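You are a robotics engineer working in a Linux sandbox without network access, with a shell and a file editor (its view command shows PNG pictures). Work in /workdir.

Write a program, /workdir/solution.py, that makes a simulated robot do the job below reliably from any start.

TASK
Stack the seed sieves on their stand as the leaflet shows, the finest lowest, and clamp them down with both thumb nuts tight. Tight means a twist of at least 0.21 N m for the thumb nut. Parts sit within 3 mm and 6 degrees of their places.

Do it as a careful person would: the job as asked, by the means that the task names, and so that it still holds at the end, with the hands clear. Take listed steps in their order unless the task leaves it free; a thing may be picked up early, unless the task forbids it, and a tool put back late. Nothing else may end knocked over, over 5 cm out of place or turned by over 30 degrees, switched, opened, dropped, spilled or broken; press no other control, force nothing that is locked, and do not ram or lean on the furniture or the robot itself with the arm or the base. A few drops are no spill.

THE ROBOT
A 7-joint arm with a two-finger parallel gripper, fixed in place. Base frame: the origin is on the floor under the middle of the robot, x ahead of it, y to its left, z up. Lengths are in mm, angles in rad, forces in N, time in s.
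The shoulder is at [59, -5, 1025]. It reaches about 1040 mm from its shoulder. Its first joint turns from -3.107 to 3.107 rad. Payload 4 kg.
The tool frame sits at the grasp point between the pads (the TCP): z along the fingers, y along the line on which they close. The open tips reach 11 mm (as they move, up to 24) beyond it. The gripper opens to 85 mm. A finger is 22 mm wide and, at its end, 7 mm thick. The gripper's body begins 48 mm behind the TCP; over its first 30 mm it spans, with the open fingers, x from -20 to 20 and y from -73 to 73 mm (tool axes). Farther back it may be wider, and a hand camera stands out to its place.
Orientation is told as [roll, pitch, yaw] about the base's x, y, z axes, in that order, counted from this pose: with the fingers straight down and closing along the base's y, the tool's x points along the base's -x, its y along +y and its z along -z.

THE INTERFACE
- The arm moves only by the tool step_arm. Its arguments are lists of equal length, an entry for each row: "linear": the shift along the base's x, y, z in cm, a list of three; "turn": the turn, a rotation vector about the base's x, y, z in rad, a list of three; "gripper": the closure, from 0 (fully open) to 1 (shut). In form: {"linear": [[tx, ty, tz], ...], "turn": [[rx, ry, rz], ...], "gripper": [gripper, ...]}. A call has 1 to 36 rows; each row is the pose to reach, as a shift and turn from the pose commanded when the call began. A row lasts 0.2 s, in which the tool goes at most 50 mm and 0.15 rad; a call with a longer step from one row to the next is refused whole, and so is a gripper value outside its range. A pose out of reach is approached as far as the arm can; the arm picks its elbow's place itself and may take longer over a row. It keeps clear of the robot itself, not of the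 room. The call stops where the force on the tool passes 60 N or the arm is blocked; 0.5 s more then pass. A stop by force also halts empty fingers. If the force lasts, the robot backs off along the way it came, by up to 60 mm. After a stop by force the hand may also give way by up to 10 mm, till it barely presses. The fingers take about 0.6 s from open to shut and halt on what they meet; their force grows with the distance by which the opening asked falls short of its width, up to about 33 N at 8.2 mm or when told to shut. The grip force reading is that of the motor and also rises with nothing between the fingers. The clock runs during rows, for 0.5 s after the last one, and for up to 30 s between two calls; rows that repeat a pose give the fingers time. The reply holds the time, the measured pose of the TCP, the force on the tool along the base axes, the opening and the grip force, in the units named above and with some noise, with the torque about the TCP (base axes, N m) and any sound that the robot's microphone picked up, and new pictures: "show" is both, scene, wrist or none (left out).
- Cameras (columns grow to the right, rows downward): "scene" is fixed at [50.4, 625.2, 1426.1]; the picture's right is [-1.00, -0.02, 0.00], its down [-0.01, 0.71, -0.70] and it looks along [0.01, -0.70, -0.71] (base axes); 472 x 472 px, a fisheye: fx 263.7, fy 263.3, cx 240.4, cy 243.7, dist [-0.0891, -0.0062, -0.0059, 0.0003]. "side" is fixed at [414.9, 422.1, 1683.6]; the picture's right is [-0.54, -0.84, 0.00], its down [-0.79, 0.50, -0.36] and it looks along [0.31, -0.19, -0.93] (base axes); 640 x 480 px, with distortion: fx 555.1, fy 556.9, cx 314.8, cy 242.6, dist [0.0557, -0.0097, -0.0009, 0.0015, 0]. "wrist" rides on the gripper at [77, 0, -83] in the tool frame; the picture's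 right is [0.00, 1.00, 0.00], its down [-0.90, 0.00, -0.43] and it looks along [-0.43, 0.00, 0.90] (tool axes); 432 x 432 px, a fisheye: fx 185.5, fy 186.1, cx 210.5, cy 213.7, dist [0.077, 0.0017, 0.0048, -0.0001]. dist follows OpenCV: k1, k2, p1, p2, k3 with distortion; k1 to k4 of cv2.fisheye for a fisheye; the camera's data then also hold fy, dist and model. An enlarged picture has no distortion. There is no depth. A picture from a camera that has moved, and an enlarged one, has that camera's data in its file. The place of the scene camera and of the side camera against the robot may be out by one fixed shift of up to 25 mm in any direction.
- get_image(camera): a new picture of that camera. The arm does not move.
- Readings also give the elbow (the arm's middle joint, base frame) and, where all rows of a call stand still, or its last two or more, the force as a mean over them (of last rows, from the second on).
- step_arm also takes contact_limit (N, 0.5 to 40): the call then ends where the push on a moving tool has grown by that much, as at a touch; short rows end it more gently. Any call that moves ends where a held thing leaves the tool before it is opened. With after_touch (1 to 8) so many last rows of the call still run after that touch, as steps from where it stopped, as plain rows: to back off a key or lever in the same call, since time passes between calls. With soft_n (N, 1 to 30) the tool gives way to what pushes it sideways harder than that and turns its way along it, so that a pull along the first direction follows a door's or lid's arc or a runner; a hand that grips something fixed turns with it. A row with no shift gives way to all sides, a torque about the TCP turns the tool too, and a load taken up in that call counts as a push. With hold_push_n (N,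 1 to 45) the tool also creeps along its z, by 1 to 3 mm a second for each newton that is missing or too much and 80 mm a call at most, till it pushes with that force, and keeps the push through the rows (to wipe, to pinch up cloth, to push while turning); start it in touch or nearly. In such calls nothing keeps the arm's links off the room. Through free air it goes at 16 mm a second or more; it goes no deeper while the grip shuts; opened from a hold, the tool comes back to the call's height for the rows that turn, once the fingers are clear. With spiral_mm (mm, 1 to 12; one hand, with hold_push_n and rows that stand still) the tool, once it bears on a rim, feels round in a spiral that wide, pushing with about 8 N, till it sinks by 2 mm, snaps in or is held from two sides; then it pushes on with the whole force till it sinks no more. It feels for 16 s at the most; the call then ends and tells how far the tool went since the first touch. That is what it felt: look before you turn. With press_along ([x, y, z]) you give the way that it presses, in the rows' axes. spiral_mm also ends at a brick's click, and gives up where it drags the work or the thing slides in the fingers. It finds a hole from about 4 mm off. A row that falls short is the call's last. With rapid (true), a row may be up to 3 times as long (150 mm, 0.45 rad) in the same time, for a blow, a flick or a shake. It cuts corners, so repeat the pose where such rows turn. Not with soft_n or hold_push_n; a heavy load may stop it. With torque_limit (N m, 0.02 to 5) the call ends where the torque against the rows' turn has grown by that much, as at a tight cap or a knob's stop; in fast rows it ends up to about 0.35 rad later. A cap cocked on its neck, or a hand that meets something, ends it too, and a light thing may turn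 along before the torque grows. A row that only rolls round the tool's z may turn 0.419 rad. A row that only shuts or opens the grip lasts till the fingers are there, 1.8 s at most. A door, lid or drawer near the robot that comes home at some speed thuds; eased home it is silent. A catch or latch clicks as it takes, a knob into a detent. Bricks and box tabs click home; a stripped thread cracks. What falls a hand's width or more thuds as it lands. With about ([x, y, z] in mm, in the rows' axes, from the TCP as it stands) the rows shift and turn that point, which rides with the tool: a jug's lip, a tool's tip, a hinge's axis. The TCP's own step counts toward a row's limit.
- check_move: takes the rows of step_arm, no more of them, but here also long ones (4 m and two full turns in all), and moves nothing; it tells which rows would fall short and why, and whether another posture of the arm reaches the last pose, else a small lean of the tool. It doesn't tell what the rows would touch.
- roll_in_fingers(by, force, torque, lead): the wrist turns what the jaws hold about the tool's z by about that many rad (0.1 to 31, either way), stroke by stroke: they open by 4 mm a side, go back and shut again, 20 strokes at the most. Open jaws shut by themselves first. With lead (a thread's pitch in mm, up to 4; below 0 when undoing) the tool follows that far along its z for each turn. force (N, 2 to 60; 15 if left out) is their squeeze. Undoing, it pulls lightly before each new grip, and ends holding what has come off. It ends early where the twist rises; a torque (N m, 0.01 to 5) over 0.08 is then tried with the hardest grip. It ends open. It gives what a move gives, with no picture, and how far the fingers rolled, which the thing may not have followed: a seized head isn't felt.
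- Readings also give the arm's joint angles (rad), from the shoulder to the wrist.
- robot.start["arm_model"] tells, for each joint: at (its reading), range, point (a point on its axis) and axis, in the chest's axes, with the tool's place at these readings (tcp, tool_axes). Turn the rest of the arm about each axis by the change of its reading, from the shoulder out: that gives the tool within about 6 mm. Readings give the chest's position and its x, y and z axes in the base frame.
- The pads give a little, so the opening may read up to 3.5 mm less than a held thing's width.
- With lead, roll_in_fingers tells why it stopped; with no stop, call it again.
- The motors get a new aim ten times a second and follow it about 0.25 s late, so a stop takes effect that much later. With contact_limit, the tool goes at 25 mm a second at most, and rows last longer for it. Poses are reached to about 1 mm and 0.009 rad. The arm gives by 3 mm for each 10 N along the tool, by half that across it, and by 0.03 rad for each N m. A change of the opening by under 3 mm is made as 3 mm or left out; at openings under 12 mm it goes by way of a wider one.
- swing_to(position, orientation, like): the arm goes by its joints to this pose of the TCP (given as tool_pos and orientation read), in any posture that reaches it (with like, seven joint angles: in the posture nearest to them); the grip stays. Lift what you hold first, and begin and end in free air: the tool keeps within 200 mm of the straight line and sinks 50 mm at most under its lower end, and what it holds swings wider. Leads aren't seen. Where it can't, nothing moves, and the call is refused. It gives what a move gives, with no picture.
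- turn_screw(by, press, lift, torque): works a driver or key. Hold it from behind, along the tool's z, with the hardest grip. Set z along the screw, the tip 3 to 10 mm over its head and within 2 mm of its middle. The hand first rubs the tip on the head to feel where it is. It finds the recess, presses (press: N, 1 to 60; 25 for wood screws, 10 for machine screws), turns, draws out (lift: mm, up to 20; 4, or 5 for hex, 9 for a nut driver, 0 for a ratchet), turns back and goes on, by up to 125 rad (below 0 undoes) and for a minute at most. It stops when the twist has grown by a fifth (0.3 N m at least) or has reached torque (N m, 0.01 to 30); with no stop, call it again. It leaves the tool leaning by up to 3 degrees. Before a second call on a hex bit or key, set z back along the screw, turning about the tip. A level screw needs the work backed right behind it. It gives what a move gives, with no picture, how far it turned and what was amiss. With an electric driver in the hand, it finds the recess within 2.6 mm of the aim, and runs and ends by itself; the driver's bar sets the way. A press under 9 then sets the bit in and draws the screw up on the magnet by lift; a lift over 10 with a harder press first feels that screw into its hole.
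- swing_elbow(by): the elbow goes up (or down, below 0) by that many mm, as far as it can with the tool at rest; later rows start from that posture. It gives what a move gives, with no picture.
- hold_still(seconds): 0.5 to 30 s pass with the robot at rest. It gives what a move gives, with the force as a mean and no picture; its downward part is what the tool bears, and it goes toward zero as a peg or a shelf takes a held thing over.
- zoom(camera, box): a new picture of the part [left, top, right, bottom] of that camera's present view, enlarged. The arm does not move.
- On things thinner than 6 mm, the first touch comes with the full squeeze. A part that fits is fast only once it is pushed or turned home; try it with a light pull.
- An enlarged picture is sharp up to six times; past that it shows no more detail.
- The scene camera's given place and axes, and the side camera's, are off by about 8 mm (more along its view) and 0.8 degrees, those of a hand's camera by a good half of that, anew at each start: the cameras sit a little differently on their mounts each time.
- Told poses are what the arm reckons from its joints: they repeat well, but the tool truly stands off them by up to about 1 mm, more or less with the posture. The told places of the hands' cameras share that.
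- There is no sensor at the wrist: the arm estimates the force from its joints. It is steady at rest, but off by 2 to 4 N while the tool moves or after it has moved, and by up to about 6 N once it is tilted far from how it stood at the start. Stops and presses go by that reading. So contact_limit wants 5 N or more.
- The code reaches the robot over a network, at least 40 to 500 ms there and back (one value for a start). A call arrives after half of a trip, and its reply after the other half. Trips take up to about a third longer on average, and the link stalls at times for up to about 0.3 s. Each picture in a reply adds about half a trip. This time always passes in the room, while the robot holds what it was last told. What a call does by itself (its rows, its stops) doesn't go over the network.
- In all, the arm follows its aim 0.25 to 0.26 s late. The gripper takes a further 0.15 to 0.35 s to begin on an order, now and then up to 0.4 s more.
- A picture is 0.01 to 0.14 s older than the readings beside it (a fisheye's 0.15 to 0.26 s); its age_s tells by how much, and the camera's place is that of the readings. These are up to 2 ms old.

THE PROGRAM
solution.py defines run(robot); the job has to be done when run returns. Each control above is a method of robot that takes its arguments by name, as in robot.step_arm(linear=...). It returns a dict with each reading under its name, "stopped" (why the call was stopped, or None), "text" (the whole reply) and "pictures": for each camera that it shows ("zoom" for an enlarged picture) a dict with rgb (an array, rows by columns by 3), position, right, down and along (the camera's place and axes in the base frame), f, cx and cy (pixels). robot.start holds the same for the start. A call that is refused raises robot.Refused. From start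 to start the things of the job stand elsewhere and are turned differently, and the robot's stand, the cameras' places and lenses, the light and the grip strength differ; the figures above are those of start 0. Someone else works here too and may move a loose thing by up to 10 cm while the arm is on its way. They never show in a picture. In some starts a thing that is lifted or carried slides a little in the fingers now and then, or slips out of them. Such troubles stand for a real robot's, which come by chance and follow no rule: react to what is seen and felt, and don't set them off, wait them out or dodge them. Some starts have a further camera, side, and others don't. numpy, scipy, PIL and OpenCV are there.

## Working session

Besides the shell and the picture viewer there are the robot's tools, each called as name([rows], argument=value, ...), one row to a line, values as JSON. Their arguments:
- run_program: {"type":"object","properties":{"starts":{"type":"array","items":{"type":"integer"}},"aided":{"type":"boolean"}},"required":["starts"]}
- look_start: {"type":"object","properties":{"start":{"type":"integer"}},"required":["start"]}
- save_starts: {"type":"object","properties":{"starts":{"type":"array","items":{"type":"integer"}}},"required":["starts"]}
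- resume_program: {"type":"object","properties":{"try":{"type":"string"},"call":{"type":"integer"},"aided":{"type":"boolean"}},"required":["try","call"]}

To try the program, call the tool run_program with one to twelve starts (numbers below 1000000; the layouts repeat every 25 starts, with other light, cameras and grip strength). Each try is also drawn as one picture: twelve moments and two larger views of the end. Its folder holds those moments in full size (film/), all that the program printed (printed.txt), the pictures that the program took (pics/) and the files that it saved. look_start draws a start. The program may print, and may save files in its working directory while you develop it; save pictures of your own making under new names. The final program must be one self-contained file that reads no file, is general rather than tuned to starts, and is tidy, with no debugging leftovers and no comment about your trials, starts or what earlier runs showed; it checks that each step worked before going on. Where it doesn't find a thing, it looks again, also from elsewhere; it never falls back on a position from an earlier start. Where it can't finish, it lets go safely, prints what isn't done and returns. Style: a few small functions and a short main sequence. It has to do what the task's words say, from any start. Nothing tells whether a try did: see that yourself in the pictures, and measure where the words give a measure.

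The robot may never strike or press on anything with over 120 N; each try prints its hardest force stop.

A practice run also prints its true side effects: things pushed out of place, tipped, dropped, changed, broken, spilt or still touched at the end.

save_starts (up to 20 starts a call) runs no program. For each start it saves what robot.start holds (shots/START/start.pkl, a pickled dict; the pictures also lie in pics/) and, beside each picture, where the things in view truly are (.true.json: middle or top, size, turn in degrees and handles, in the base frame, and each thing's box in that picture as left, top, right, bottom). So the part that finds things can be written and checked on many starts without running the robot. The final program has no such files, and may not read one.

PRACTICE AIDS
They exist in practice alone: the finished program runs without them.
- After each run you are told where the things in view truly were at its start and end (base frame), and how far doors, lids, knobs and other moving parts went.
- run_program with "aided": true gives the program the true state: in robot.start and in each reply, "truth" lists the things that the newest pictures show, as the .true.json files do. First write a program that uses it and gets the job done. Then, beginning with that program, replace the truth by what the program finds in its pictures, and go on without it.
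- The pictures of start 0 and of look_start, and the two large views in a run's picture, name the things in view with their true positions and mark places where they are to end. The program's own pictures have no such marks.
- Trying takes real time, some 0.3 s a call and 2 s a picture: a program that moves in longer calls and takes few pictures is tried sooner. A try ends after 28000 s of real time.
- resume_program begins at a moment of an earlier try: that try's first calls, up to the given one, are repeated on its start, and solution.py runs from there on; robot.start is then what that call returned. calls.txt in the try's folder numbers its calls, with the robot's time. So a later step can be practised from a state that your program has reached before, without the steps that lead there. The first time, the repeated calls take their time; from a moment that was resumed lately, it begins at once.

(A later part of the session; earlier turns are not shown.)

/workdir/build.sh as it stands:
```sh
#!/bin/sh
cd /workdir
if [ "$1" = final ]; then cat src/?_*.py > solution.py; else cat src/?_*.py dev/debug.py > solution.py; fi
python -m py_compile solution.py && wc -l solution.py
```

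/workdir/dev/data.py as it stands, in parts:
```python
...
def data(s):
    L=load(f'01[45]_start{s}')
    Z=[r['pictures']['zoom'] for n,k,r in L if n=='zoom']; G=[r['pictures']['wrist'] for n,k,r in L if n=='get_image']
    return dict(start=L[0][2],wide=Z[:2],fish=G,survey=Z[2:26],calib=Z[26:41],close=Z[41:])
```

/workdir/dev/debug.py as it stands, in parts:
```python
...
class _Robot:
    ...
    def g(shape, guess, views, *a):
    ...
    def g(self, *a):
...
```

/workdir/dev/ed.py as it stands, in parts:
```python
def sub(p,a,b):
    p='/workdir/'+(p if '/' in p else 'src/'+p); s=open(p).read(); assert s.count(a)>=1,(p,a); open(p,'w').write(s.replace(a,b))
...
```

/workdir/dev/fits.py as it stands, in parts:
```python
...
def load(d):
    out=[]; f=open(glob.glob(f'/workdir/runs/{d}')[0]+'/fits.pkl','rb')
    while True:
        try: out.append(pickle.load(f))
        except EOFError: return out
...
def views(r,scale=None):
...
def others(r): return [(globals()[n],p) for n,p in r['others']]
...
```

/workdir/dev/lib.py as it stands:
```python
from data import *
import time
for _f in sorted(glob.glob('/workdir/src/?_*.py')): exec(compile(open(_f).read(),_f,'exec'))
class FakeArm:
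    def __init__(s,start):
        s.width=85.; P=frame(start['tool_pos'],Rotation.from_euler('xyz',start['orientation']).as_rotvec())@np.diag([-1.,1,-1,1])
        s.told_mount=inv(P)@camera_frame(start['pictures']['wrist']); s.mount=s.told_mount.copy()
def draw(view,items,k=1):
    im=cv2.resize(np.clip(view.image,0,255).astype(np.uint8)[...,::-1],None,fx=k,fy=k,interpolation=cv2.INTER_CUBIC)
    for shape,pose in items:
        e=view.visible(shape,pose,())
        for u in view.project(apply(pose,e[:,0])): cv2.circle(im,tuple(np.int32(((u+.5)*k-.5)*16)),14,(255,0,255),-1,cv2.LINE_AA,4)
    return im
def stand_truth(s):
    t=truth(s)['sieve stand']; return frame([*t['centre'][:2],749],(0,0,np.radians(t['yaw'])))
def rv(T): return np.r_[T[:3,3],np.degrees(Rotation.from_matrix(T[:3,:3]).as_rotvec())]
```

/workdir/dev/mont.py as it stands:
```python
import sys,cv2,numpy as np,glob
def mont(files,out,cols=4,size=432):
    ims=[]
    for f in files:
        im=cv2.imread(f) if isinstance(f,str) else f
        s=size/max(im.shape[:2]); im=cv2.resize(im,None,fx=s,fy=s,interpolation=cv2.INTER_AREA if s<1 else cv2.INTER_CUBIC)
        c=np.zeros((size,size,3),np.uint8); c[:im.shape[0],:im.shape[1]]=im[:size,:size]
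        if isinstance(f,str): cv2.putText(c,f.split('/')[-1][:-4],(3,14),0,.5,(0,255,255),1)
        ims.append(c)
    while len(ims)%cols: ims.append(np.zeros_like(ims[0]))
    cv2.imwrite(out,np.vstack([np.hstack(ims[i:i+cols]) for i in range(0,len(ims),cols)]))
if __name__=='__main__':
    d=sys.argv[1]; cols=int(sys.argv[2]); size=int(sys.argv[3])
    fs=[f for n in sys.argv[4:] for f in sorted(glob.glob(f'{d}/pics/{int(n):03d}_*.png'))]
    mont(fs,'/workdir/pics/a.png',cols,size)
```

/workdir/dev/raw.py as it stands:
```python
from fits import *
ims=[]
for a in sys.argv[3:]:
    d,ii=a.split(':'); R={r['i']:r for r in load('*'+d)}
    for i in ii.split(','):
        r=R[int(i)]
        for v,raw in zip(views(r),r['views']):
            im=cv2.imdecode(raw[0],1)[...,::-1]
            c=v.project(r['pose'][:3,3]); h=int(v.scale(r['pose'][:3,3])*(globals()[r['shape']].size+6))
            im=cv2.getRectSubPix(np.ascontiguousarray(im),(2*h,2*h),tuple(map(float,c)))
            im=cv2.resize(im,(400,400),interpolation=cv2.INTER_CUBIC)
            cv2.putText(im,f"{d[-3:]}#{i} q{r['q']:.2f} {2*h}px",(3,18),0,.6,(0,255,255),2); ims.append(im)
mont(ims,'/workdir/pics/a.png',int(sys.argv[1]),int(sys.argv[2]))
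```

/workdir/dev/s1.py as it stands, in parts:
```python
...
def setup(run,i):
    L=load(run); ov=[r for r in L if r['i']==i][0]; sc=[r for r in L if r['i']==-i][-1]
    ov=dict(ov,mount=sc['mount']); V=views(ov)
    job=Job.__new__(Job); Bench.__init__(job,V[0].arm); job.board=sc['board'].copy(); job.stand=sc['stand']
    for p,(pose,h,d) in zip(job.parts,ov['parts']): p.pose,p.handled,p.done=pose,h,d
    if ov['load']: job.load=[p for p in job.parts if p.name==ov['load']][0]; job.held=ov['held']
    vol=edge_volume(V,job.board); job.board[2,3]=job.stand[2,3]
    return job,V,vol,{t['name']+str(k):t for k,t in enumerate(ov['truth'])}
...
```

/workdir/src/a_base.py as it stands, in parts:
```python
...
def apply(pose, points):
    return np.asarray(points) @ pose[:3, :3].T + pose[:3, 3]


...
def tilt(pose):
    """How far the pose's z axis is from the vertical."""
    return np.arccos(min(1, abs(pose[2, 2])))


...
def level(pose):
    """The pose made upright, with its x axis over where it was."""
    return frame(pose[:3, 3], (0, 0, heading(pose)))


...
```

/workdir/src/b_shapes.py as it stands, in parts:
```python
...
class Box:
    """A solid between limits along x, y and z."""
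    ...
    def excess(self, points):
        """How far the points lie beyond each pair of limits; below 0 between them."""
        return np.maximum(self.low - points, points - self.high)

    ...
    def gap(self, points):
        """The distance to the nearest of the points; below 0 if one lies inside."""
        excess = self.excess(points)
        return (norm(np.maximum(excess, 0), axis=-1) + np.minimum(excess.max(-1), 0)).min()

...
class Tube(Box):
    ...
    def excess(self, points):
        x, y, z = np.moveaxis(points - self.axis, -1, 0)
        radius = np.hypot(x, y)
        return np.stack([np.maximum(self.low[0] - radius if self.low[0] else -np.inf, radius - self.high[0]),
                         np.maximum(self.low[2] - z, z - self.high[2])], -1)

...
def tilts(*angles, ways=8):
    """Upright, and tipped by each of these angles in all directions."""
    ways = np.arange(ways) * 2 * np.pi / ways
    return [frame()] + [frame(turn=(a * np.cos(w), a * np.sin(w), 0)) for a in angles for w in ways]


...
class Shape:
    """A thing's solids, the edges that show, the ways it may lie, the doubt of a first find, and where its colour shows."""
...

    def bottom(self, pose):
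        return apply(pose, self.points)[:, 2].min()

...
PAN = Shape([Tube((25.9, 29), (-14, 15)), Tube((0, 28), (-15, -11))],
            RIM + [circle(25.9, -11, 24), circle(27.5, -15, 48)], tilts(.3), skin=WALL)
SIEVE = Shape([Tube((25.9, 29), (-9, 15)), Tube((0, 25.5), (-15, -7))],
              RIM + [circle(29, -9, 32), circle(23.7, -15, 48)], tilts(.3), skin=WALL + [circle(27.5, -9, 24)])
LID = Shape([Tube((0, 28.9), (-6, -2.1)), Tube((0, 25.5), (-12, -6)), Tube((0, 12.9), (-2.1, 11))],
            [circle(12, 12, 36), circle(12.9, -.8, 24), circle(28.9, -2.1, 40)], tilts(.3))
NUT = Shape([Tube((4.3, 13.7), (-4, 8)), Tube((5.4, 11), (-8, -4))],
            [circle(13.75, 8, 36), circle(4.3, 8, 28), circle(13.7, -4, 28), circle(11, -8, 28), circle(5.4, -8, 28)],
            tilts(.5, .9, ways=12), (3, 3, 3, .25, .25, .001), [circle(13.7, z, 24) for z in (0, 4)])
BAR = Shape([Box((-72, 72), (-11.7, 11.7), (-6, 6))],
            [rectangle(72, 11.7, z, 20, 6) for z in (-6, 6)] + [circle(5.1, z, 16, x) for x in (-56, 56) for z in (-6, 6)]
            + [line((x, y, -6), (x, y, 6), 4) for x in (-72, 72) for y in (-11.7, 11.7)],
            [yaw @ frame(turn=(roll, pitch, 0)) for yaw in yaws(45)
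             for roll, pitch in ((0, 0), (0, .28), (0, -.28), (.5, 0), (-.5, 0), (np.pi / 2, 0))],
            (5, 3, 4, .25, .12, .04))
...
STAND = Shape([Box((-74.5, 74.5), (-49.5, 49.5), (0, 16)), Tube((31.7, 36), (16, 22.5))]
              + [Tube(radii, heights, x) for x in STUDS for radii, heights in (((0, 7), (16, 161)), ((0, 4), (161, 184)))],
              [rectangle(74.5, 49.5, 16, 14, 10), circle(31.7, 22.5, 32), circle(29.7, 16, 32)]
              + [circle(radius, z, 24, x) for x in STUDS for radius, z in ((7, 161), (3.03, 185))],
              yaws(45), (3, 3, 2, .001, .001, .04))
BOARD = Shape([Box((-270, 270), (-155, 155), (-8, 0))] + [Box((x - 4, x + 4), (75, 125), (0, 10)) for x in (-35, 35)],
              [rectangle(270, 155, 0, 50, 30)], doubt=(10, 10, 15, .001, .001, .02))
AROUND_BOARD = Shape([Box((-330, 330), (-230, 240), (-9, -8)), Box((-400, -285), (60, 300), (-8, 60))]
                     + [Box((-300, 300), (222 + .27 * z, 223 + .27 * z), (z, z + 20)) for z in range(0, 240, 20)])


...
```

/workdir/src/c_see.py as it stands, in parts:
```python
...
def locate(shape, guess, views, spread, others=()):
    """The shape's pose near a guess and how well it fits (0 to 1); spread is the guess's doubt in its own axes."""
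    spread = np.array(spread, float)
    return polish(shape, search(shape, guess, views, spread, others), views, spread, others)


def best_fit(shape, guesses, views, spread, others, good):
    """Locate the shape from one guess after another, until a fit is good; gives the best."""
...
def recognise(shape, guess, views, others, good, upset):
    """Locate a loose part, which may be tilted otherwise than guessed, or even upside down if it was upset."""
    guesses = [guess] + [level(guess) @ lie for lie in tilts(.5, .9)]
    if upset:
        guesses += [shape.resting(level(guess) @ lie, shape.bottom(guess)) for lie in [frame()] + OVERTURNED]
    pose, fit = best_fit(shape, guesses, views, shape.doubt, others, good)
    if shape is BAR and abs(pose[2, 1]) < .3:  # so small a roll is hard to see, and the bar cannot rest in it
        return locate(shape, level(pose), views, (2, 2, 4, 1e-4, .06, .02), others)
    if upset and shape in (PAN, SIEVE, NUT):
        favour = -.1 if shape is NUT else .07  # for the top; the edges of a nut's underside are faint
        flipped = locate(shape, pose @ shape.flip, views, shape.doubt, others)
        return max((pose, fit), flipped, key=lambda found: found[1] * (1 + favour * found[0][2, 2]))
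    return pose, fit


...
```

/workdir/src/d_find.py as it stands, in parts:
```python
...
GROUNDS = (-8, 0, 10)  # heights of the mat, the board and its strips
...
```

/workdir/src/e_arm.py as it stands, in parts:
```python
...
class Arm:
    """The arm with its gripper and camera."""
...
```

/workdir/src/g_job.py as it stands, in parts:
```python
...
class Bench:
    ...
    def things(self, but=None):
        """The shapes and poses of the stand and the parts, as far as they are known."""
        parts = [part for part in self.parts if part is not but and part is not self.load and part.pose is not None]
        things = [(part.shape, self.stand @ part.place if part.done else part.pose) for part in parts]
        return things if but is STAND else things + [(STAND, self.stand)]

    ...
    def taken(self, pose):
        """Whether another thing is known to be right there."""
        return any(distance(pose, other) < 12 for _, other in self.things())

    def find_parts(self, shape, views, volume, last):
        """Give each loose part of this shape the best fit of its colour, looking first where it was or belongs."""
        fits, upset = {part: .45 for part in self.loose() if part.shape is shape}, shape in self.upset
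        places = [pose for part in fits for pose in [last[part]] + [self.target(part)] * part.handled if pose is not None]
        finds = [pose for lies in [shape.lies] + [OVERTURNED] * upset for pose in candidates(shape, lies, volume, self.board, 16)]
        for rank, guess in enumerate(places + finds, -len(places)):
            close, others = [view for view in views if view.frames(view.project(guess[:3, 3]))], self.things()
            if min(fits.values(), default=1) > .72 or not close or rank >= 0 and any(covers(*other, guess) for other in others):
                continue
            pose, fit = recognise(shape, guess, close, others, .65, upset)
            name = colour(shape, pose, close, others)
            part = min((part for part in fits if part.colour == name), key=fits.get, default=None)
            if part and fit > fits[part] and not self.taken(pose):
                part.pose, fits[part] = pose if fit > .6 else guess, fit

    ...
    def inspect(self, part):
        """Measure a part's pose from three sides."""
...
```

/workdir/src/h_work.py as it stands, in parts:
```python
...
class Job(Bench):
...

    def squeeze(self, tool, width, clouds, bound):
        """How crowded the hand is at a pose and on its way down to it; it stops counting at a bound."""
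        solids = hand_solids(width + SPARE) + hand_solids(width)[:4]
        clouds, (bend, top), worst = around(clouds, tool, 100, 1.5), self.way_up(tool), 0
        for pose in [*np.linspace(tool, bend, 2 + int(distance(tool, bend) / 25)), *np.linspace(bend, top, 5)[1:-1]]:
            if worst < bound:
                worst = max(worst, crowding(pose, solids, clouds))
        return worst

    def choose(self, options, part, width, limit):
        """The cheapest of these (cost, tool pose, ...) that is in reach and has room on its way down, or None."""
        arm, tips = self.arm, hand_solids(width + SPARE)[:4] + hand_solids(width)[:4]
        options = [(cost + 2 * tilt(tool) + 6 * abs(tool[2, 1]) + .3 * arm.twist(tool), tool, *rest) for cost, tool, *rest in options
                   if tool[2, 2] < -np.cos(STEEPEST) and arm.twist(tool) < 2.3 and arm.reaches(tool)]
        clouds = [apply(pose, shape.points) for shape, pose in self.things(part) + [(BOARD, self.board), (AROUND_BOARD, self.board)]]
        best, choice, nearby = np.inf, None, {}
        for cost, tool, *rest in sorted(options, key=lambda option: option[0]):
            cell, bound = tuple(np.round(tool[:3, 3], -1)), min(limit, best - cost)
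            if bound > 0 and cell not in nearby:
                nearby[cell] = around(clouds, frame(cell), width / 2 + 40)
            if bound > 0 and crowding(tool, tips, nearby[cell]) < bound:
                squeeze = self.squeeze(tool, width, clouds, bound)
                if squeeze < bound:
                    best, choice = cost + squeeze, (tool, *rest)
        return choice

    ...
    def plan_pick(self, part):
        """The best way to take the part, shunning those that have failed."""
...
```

View /workdir/pics/a.png

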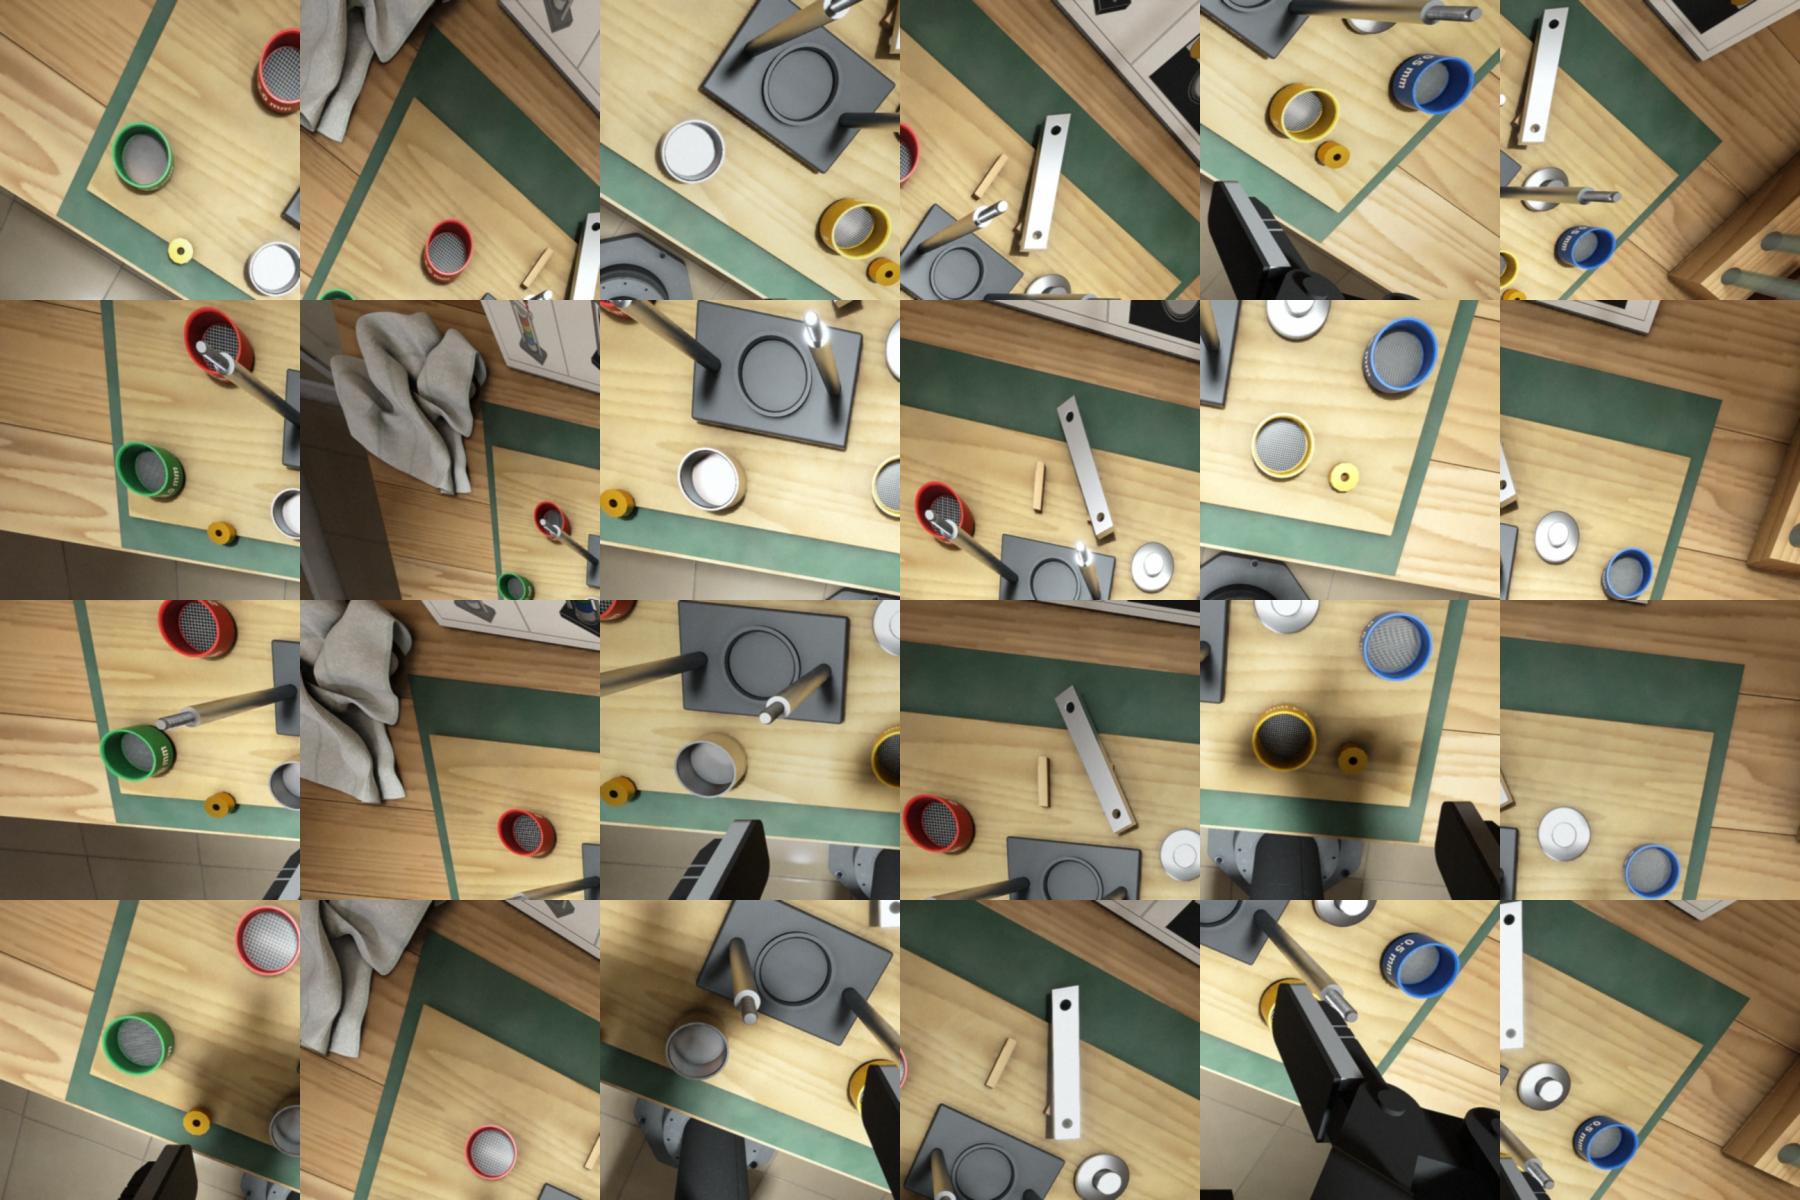

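```bash
cd /workdir/dev && export OMP_NUM_THREADS=1 OPENBLAS_NUM_THREADS=1; cat > s2.py <<'E'
from fits import *
import os
def rp(p): return f"roll {np.degrees(np.arcsin(p[2,1])):5.1f} pitch {np.degrees(np.arcsin(p[2,0])):5.1f} tilt {np.degrees(tilt(p)):4.1f}"
for d in sorted(glob.glob('/workdir/runs/02[2-4]_*'))+sorted(glob.glob('/workdir/runs/01[5-9]_*')):
    if not os.path.exists(d+'/fits.pkl'): continue
    try: L=[r for r in load(os.path.basename(d)) if r.get('shape')=='BAR' and r['label']=='inspect'][:1]
    except Exception as e: continue
    for r in L:
        t=[t for t in r['truth'] if t['name']=='clamp bar']
        if not t: continue
        t=t[0]; V=views(r); O=others(r); g=r['guess']
        if norm(g[:3,3]-t['centre'])>20: continue
        p,q=best_fit(BAR,[g]+[level(g)@lie for lie in tilts(.5,.9)],V,BAR.doubt,O,.78)
        p2,q2=locate(BAR,level(p),V,(2,2,4,1e-4,.06,.02),O)
        print(d[-12:],'true',t['tilt'],'| free',rp(p),f'q {q:.2f} dz {p[2,3]-t["centre"][2]:.1f} | flat',rp(p2),f'q {q2:.2f} dz {p2[2,3]-t["centre"][2]:.1f}',flush=True)
E
timeout 560 python s2.py
```

```text
s/023_start4 true 6 | free roll   1.2 pitch  -5.8 tilt  5.9 q 0.79 dz -0.2 | flat roll   0.0 pitch  -5.9 tilt  5.9 q 0.74 dz -0.1
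s/023_start5 true 0 | free roll   1.2 pitch  -0.1 tilt  1.2 q 0.89 dz -0.4 | flat roll   0.0 pitch  -0.2 tilt  0.2 q 0.87 dz -0.5
s/023_start8 true 5 | free roll  -1.5 pitch  -5.1 tilt  5.3 q 0.90 dz -1.8 | flat roll  -0.0 pitch  -5.0 tilt  5.0 q 0.90 dz -1.9
024_start204 true 6 | free roll   3.9 pitch  -5.7 tilt  6.9 q 0.85 dz 0.5 | flat roll  -0.0 pitch  -5.8 tilt  5.8 q 0.81 dz 0.8
024_start205 true 0 | free roll   1.0 pitch  -0.0 tilt  1.0 q 0.83 dz -0.3 | flat roll   0.0 pitch  -0.0 tilt  0.0 q 0.83 dz -0.4
024_start213 true 18 | free roll -16.7 pitch  -4.5 tilt 17.4 q 0.86 dz 0.6 | flat roll  -0.0 pitch  -4.6 tilt  4.6 q 0.53 dz -2.1
024_start214 true 6 | free roll  -0.7 pitch  -6.1 tilt  6.1 q 0.73 dz 0.6 | flat roll   0.0 pitch  -6.2 tilt  6.2 q 0.72 dz 0.6
024_start215 true 25 | free roll  24.4 pitch  -0.6 tilt 24.4 q 0.82 dz 0.1 | flat roll   0.0 pitch  -0.8 tilt  0.8 q 0.46 dz -1.8
024_start216 true 14 | free roll -11.4 pitch  -4.1 tilt 12.1 q 0.85 dz -0.3 | flat roll  -0.0 pitch  -3.7 tilt  3.7 q 0.64 dz -1.9
024_start218 true 0 | free roll  -1.1 pitch   0.5 tilt  1.2 q 0.80 dz -0.7 | flat roll  -0.0 pitch   0.5 tilt  0.5 q 0.79 dz -0.8
024_start219 true 0 | free roll  -1.9 pitch  -0.1 tilt  1.9 q 0.81 dz 1.8 | flat roll  -0.0 pitch  -0.0 tilt  0.0 q 0.70 dz 1.7
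024_start220 true 0 | free roll   0.8 pitch   0.1 tilt  0.8 q 0.80 dz 0.4 | flat roll   0.0 pitch   0.1 tilt  0.1 q 0.80 dz 0.4
024_start221 true 22 | free roll -12.3 pitch  -6.3 tilt 13.9 q 0.78 dz -0.6 | flat roll  -0.0 pitch  -6.0 tilt  6.0 q 0.54 dz -2.4
024_start224 true 0 | free roll  -1.3 pitch  -0.4 tilt  1.4 q 0.87 dz 1.0 | flat roll  -0.0 pitch  -0.3 tilt  0.3 q 0.85 dz 1.0
016_start101 true 0 | free roll   4.6 pitch  -0.1 tilt  4.6 q 0.83 dz 0.0 | flat roll  -0.0 pitch  -0.2 tilt  0.2 q 0.83 dz -0.1
016_start109 true 0 | free roll  -6.0 pitch  -0.0 tilt  6.0 q 0.79 dz 0.2 | flat roll  -0.0 pitch  -0.1 tilt  0.1 q 0.70 dz 0.0
017_start100 true 0 | free roll   1.1 pitch   0.0 tilt  1.1 q 0.79 dz 2.0 | flat roll  -0.0 pitch   0.0 tilt  0.0 q 0.81 dz 2.0
017_start102 true 0 | free roll   9.9 pitch   0.5 tilt  9.9 q 0.67 dz 0.1 | flat roll   0.0 pitch   0.4 tilt  0.4 q 0.65 dz 0.0
017_start103 true 26 | free roll  23.7 pitch  -0.2 tilt 23.7 q 0.86 dz 0.2 | flat roll   0.0 pitch   0.4 tilt  0.4 q 0.50 dz -2.6
017_start106 true 32 | free roll -32.0 pitch   0.2 tilt 32.0 q 0.90 dz -1.2 | flat roll   0.0 pitch  -0.3 tilt  0.3 q 0.36 dz 1.5
017_start107 true 0 | free roll  -7.8 pitch  -1.9 tilt  8.1 q 0.61 dz 0.3 | flat roll  -0.0 pitch  -1.4 tilt  1.4 q 0.55 dz 0.2
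017_start110 true 29 | free roll -27.4 pitch   0.0 tilt 27.4 q 0.86 dz -0.8 | flat roll  -0.0 pitch   0.5 tilt  0.5 q 0.43 dz -2.4
017_start111 true 0 | free roll   0.8 pitch   0.5 tilt  0.9 q 0.77 dz 0.4 | flat roll   0.0 pitch   0.7 tilt  0.7 q 0.74 dz 0.3
017_start112 true 39 | free roll  40.2 pitch  -0.2 tilt 40.2 q 0.86 dz -0.8 | flat roll  -0.0 pitch   2.8 tilt  2.8 q 0.40 dz 3.0
017_start115 true 25 | free roll  23.8 pitch   0.2 tilt 23.8 q 0.85 dz -0.5 | flat roll   0.0 pitch  -0.4 tilt  0.4 q 0.45 dz -2.7
017_start117 true 180 | free roll   8.4 pitch  -0.2 tilt  8.4 q 0.85 dz 1.0 | flat roll   0.0 pitch  -0.3 tilt  0.3 q 0.73 dz 0.9
017_start122 true 0 | free roll  12.8 pitch   6.8 tilt 14.6 q 0.60 dz -5.9 | flat roll   0.0 pitch  -1.0 tilt  1.0 q 0.54 dz 1.0
017_start124 true 0 | free roll  -2.8 pitch  -0.5 tilt  2.9 q 0.80 dz 0.3 | flat roll  -0.0 pitch  -0.6 tilt  0.6 q 0.81 dz 0.7
018_start135 true 30 | free roll -30.9 pitch   0.4 tilt 30.9 q 0.93 dz -0.2 | flat roll   0.0 pitch  -0.3 tilt  0.3 q 0.31 dz 2.5
018_start137 true 39 | free roll  39.7 pitch  -0.2 tilt 39.7 q 0.88 dz -0.5 | flat roll   0.0 pitch   0.1 tilt  0.1 q 0.33 dz -4.1
018_start142 true 180 | free roll   1.8 pitch   0.7 tilt  2.0 q 0.78 dz -0.2 | flat roll   0.0 pitch   0.8 tilt  0.8 q 0.70 dz -0.1
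018_start147 true 0 | free roll   0.7 pitch   0.5 tilt  0.9 q 0.83 dz 0.2 | flat roll   0.0 pitch   0.5 tilt  0.5 q 0.82 dz 0.2
018_start149 true 0 | free roll  -1.0 pitch  -0.2 tilt  1.0 q 0.86 dz -0.1 | flat roll   0.0 pitch  -0.2 tilt  0.2 q 0.86 dz -0.1
019_start156 true 32 | free roll  31.9 pitch  -0.7 tilt 31.9 q 0.87 dz -0.2 | flat roll   0.0 pitch  -2.4 tilt  2.4 q 0.30 dz -1.4
019_start162 true 39 | free roll  39.1 pitch  -0.1 tilt 39.1 q 0.76 dz -0.1 | flat roll   0.0 pitch   0.0 tilt  0.0 q 0.33 dz -4.4
019_start165 true 25 | free roll  23.5 pitch   0.4 tilt 23.5 q 0.71 dz -1.0 | flat roll   0.0 pitch   0.1 tilt  0.1 q 0.47 dz -3.2
019_start167 true 180 | free roll   9.6 pitch   0.2 tilt  9.6 q 0.80 dz -0.5 | flat roll   0.0 pitch   0.2 tilt  0.2 q 0.80 dz -1.0
019_start172 true 0 | free roll   0.1 pitch  -0.3 tilt  0.3 q 0.70 dz 0.3 | flat roll   0.0 pitch  -0.1 tilt  0.1 q 0.67 dz 0.1
019_start174 true 0 | free roll  -0.6 pitch  -0.3 tilt  0.7 q 0.78 dz -0.3 | flat roll  -0.0 pitch  -0.3 tilt  0.3 q 0.79 dz -0.2
```

```bash
cd /workdir/dev && export OMP_NUM_THREADS=1 OPENBLAS_NUM_THREADS=1; python - <<'E'
from ed import *
import ed,inspect
print(inspect.getsource(ed))
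E
grep -n -A22 "ADVANCE second" ../runs/024_start220/log.txt | head -5 | cut -c1-200; grep -n "TROUBLE" ../runs/024_start220/log.txt | head -3; python raw.py 3 500 024_start220:65; cat p6.py
```

```text
def sub(p,a,b):
    p='/workdir/'+(p if '/' in p else 'src/'+p); s=open(p).read(); assert s.count(a)>=1,(p,a); open(p,'w').write(s.replace(a,b))
def between(p,a,b,new):
    p='/workdir/'+(p if '/' in p else 'src/'+p); s=open(p).read(); i=s.index(a); j=s.index(b,i) if b else len(s); open(p,'w').write(s[:i]+new+s[j:])

156:[409   892] ADVANCE second thumb nut j [-0.3  0.3 -0.3  1.8  0.1  1.1  0.9]
157-[415   903]   fit#63 inspect NUT q 0.80 moved [ 0.9 -0.9 -0.3  0.9 -0.3  0. ] tilt 3.6 err [-0.2 -1.  -0.3] true tilt 176 thumb nut
158-[415   903]   off place [ 252.6  234.1 -181.8]
159-[415   903] !!! TROUBLE in pick the hand cannot get at it
160-[415   903] RECOVER j [ 0.5  1.1 -0.1  0.2  0.1  1.8  1. ]
127:[326   567] !!! TROUBLE in pick stopped in row 5: the held thing left the tool; the commanded pose is now the measured one
159:[415   903] !!! TROUBLE in pick the hand cannot get at it
166:[452   945] !!! TROUBLE in pick the hand cannot get at it
from lib import *
cal=pickle.load(open('cal.pkl','rb')); P=pickle.load(open('p1.pkl','rb'))
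class R:
    def __init__(s,start): s.start=start
def desc(hold,k,w):
    e=Rotation.from_matrix((hold@frame(turn=(np.pi,0,0)))[:3,:3]).as_euler('YXZ')
    g=apply(hold,[0,0,fingertip(w)-6-w/2*np.sin(abs(e[1]))])
    return ''.join(f'{n}{v:.2f}' for n,v in zip('pr',e) if abs(v)>.01)+(str(g.round().tolist()) if k is BARS else '')
def one(s):
    D=data(s); arm=Arm(R(D['start'])); job=Job(arm); job.board,job.stand,poses=P[s]; out=f'{s}:'; t=time.time(); T=truth(s)
    for p,q in zip(job.parts,poses): p.pose=q
    job.board[2,3]=job.stand[2,3]=749.3
    job.parts[6].pose[2,3]=T['clamp bar']['centre'][2]+.3
    for p in job.parts:
        k=p.kind; out+=' '+p.name[:3]
        if p.kind is BARS:
            for x in STUDS:
                top=tool_frame(apply(job.stand,[x,0,215]),0)
                if not arm.reaches(top):
                    pull=arm.near(top,15)[:3,3]-top[:3,3]; pull*=min(1,42/norm(pull)); job.stand=frame(pull)@job.stand; out+=f'[pull {norm(pull):.0f} gap {min(min(so.gap(apply(inv(job.stand)@o.pose,o.shape.points)) for so in STAND.solids) for o in job.parts[6:]):.0f}]'
        for n in range(3):
            c=job.plan_pick(p)
            if not c: out+=' NOGRASP'; break
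            tool,H=c; hold,flat=H.tool,H.square; arm.width=H.width; out+=f'({desc(hold,k,H.width)})' if desc(hold,k,H.width) else ''
            job.load,job.held=p,inv(hold); arm.pose=job.way_up(tool)[1]
            if flat and job.plan_seat(p): job.load=None; break
            c=job.plan_park(p)
            job.load=None
            if not c: out+=' NOPARK'; break
            out+=f'>park{np.degrees(tilt(c[0]@job.held)):.0f}'; p.pose=level(c[0]@job.held); p.pose[2,3]=job.board[2,3]-p.shape.points[:,2].min()
        p.done=True
    print(out,f'{time.time()-t:.0f}s',flush=True)
from multiprocessing import Pool
Pool(2).map(one,[int(a) for a in sys.argv[1:]] or STARTS,1)
```

View /workdir/pics/a.png

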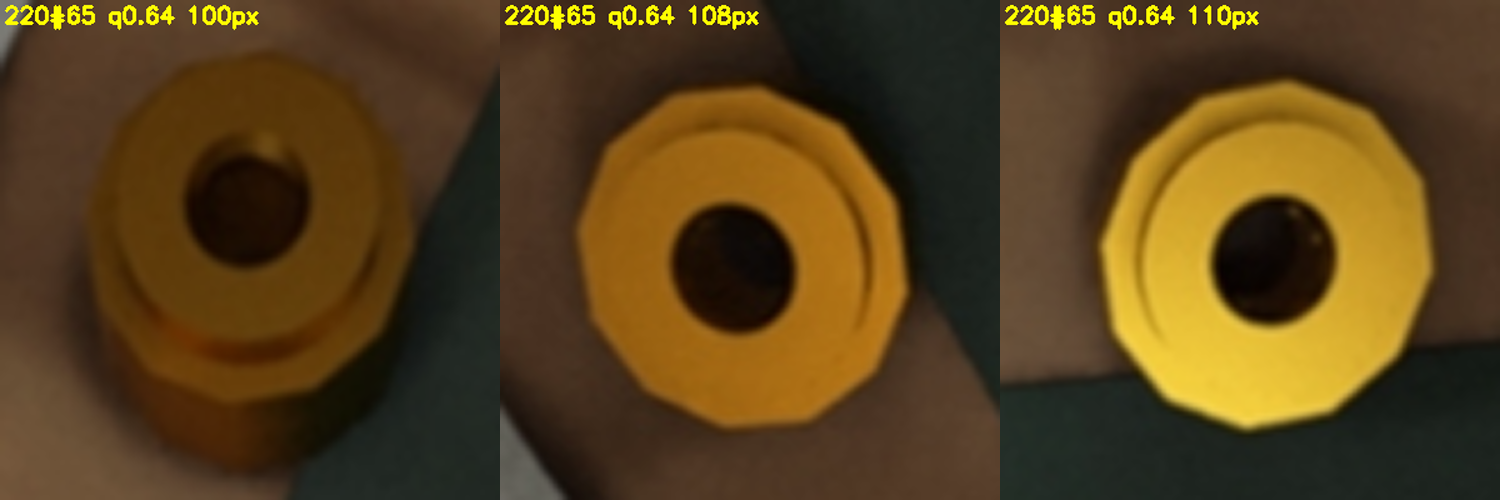

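```bash
cd /workdir/dev && export OMP_NUM_THREADS=1 OPENBLAS_NUM_THREADS=1; python - <<'E'
from ed import *
sub('c_see.py','''    if shape is BAR and abs(pose[2, 1]) < .3:  # so small a roll is hard to see, and the bar cannot rest in it
        return locate(shape, level(pose), views, (2, 2, 4, 1e-4, .06, .02), others)
''','''    if shape is BAR and abs(pose[2, 1]) < .3:  # so small a roll is hard to see: it counts only if it fits much better
        unrolled = locate(shape, level(pose), views, (2, 2, 4, 1e-4, .06, .02), others)
        return unrolled if unrolled[1] > fit - .15 else (pose, fit)
''')
sub('b_shapes.py','''AROUND_BOARD = Shape([Box((-330, 330), (-230, 240), (-9, -8)), Box((-400, -285), (60, 300), (-8, 60))]
                     + [Box((-300, 300), (222 + .27 * z, 223 + .27 * z), (z, z + 20)) for z in range(0, 240, 20)])
''','''MAT = Shape([Box((-360, 360), (-230, 240), (-9, -8))])  # the mat, the leaflet and the cloth are given in the board's frame
LEAFLET = Shape([Box((-300, 300), (222 + .27 * z, 223 + .27 * z), (z, z + 20)) for z in range(0, 240, 20)])
CLOTH = Shape([Box((-400, -285), (60, 300), (-8, 60))])
''')
sub('b_shapes.py','''    def bottom(self, pose):''','''    def gap(self, pose, points):
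        return min(solid.gap(apply(inv(pose), points)) for solid in self.solids)

    def bottom(self, pose):''')
E
grep -h "roll_in" ../runs/024_start20[45]/log.txt | cut -c1-220; grep -h -i "twist" ../runs/024_start204/calls.txt | cut -c1-400 | head
```

```text
[348   720]     roll_in_fingers   15.533 [629.0, 196.8, 955.4] F [1.0, 0.2, -1.6] w 42.0
[349   792]     roll_in_fingers   15.708 [628.6, 196.4, 953.9] F [-1.6, 1.3, -0.1] w 42.0
[350   841]     roll_in_fingers the twist at the wrist rose to the torque asked for  6.632 [628.9, 196.7, 952.5] F [-0.4, 0.2, -0.2] w 42.4
[351   854]     roll_in_fingers the twist at the wrist rose to the torque asked for  0.035 [628.7, 196.7, 952.6] F [-1.4, 1.9, -1.4] w 41.6
[404  1004]     roll_in_fingers   15.533 [629.3, 84.6, 956.0] F [-1.3, -0.3, -0.4] w 41.2
[405  1064]     roll_in_fingers   12.741 [629.3, 84.8, 955.3] F [-0.3, 1.6, 0.1] w 41.2
[406  1126]     roll_in_fingers the twist at the wrist rose to the torque asked for  9.425 [629.0, 84.6, 954.9] F [-0.4, 0.9, -0.4] w 41.2
[407  1133]     roll_in_fingers   0.995 [629.3, 84.3, 955.0] F [-0.9, 2.5, 0.1] w 41.6
[391   742]     roll_in_fingers   16.232 [499.3, 115.0, 954.2] F [-0.1, 0.2, 0.5] w 42.0
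[392   802]     roll_in_fingers   12.566 [499.6, 115.1, 952.2] F [-0.2, -0.4, 1.3] w 42.0
[393   856]     roll_in_fingers the twist at the wrist rose to the torque asked for  8.762 [499.1, 114.6, 950.9] F [0.3, -0.3, -0.6] w 42.4
[394   869]     roll_in_fingers the twist at the wrist rose to the torque asked for  0.017 [499.2, 114.9, 951.0] F [0.1, 0.0, 0.4] w 41.6
[490  1096]     roll_in_fingers   15.708 [611.6, 114.7, 953.1] F [0.2, -0.7, 1.4] w 41.2
[491  1156]     roll_in_fingers   12.566 [611.3, 115.1, 950.8] F [-1.1, -1.1, -1.1] w 41.2
[492  1218]     roll_in_fingers the twist at the wrist rose to the torque asked for  9.442 [611.6, 114.9, 948.9] F [-1.0, 0.1, -0.1] w 41.6
[493  1231]     roll_in_fingers the twist at the wrist rose to the torque asked for  0.035 [611.4, 114.9, 948.8] F [0.7, -0.4, 0.8] w 41.6
```

```bash
cd /workdir/dev && export OMP_NUM_THREADS=1 OPENBLAS_NUM_THREADS=1; python - <<'E'
from ed import *
sub('h_work.py','''        clouds = [apply(pose, shape.points) for shape, pose in self.things(part) + [(BOARD, self.board), (AROUND_BOARD, self.board)]]
        best, choice, nearby = np.inf, None, {}
''','''        clouds, best, choice, nearby = self.obstacles(part), np.inf, None, {}
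''')
sub('h_work.py','''    def squeeze(self, tool''','''    def obstacles(self, part):
        """Points on everything but this part; the cloth's place is only assumed, and is left out where the part lies by it."""
        scenery = [BOARD, MAT, LEAFLET] + [CLOTH] * int(CLOTH.gap(self.board, part.pose[None, :3, 3]) > 20)
        return [apply(pose, shape.points) for shape, pose in self.things(part) + [(shape, self.board) for shape in scenery]]

    def squeeze(self, tool''')
sub('g_job.py','''            if part and fit > fits[part] and not self.taken(pose):
''','''            if part and fit > fits[part] and not self.taken(pose) and not self.buried(shape, pose):
''')
sub('g_job.py','''    def find_parts(self''','''    def buried(self, shape, pose):
        """Whether a fit lies inside the stand or under the mat, where no part can be."""
        inside = STAND.solids[0].excess(apply(inv(self.stand) @ pose, shape.points)).max(1) < -2
        return inside.mean() > .1 or shape.bottom(pose) < self.board[2, 3] + min(GROUNDS) - 8

    def find_parts(self''')
E
grep -n "AROUND" ../src/*.py *.py | head
cat > s3.py <<'E'
from s1 import *
job,V,vol,T=setup('024_start223',1)
for sh in LID,SIEVE,PAN,BAR,NUT: job.find_parts(sh,V,vol,{p:None for p in job.parts})
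for p in job.parts: print(p.name,rv(p.pose).round())
job,V,vol,T=setup('024_start220',64)
r=[r for r in load('024_start220') if r['i']==63][0]
class R:
    def __init__(s,start): s.start=start
job.arm=Arm(R(data(70)['start'])); p=job.parts[-1]; p.pose=r['pose']
t=time.time(); c=job.plan_pick(p); print(c and (rv(c[0]).round(),np.degrees(tilt(c[0])),c[1].cost),time.time()-t)
E
python s3.py
```

```text
p8.py:12:    things=job.things(p)+[(BOARD,job.board),(AROUND_BOARD,job.board)]; clouds=around([apply(q,sh.points) for sh,q in things],p.pose,170,1.5)
catch pan [526. 239. 765.  -0.   0. -90.]
blue sieve [647. -32. 765.  -0.   0. -90.]
green sieve [544. 415. 763.  -0.  -3. -90.]
yellow sieve [553.  56. 764.   2.   2. -90.]
red sieve [683. 335. 764.  -3.  -2. -90.]
lid [676.  65. 762.  -1.  -1. -90.]
clamp bar [761. 167. 764. -15.   4.  29.]
first thumb nut [486. 338. 758.   0.  -0. -90.]
second thumb nut [535. -11. 758.  -0.   2. -90.]
(array([ 710.,  324.,  767., -105., -105.,  -37.]), np.float64(38.59549120708113), np.float64(70.7715397284034)) 0.6918513774871826
```

```bash
cd /workdir && ./build.sh && cat dev/sumlog.py
```

```text
1272 solution.py
import sys,glob,re
import numpy as np
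for d in sorted(sum([glob.glob(f'/workdir/runs/{a}') for a in sys.argv[1:]],[])):
    L=open(d+'/log.txt').read().splitlines()
    print('==',d.split('/')[-1], L[-1][:40])
    qs={}; cur=''
    for l in L:
        m=re.search(r'fit#(\d+) (\w+) (\w+) q ([\d.]+)',l)
        if 'ADVANCE' in l: cur=l.split('ADVANCE')[1].split(' j ')[0].strip()
        if m:
            q=float(m[4]); e=re.search(r'err \[(.*?)\]',l)
            e=np.array(e[1].split(),float) if e else np.zeros(3)
            if q<.62 or np.abs(e[:2]).max()>1.8 or abs(e[2])>2.8: print('  ',l[:170])
        elif re.search('TROUBLE|PARK|Traceback|Error|flat False',l): print('  ',cur,l[:170])
        elif 'roll_in' in l: qs.setdefault(cur[:6],[]).append(re.sub(r'the twist at the wrist rose to the torque asked for','T',l.split('roll_in_fingers')[1].split('[')[0]).split())
        elif re.search(r'\]\s+(step_arm|swing)',l) and 'changed by as much' not in l: print('  ',cur,l[:200])
    print('   rolls',{k:' | '.join(' '.join(x) for x in v) for k,v in qs.items()})
```

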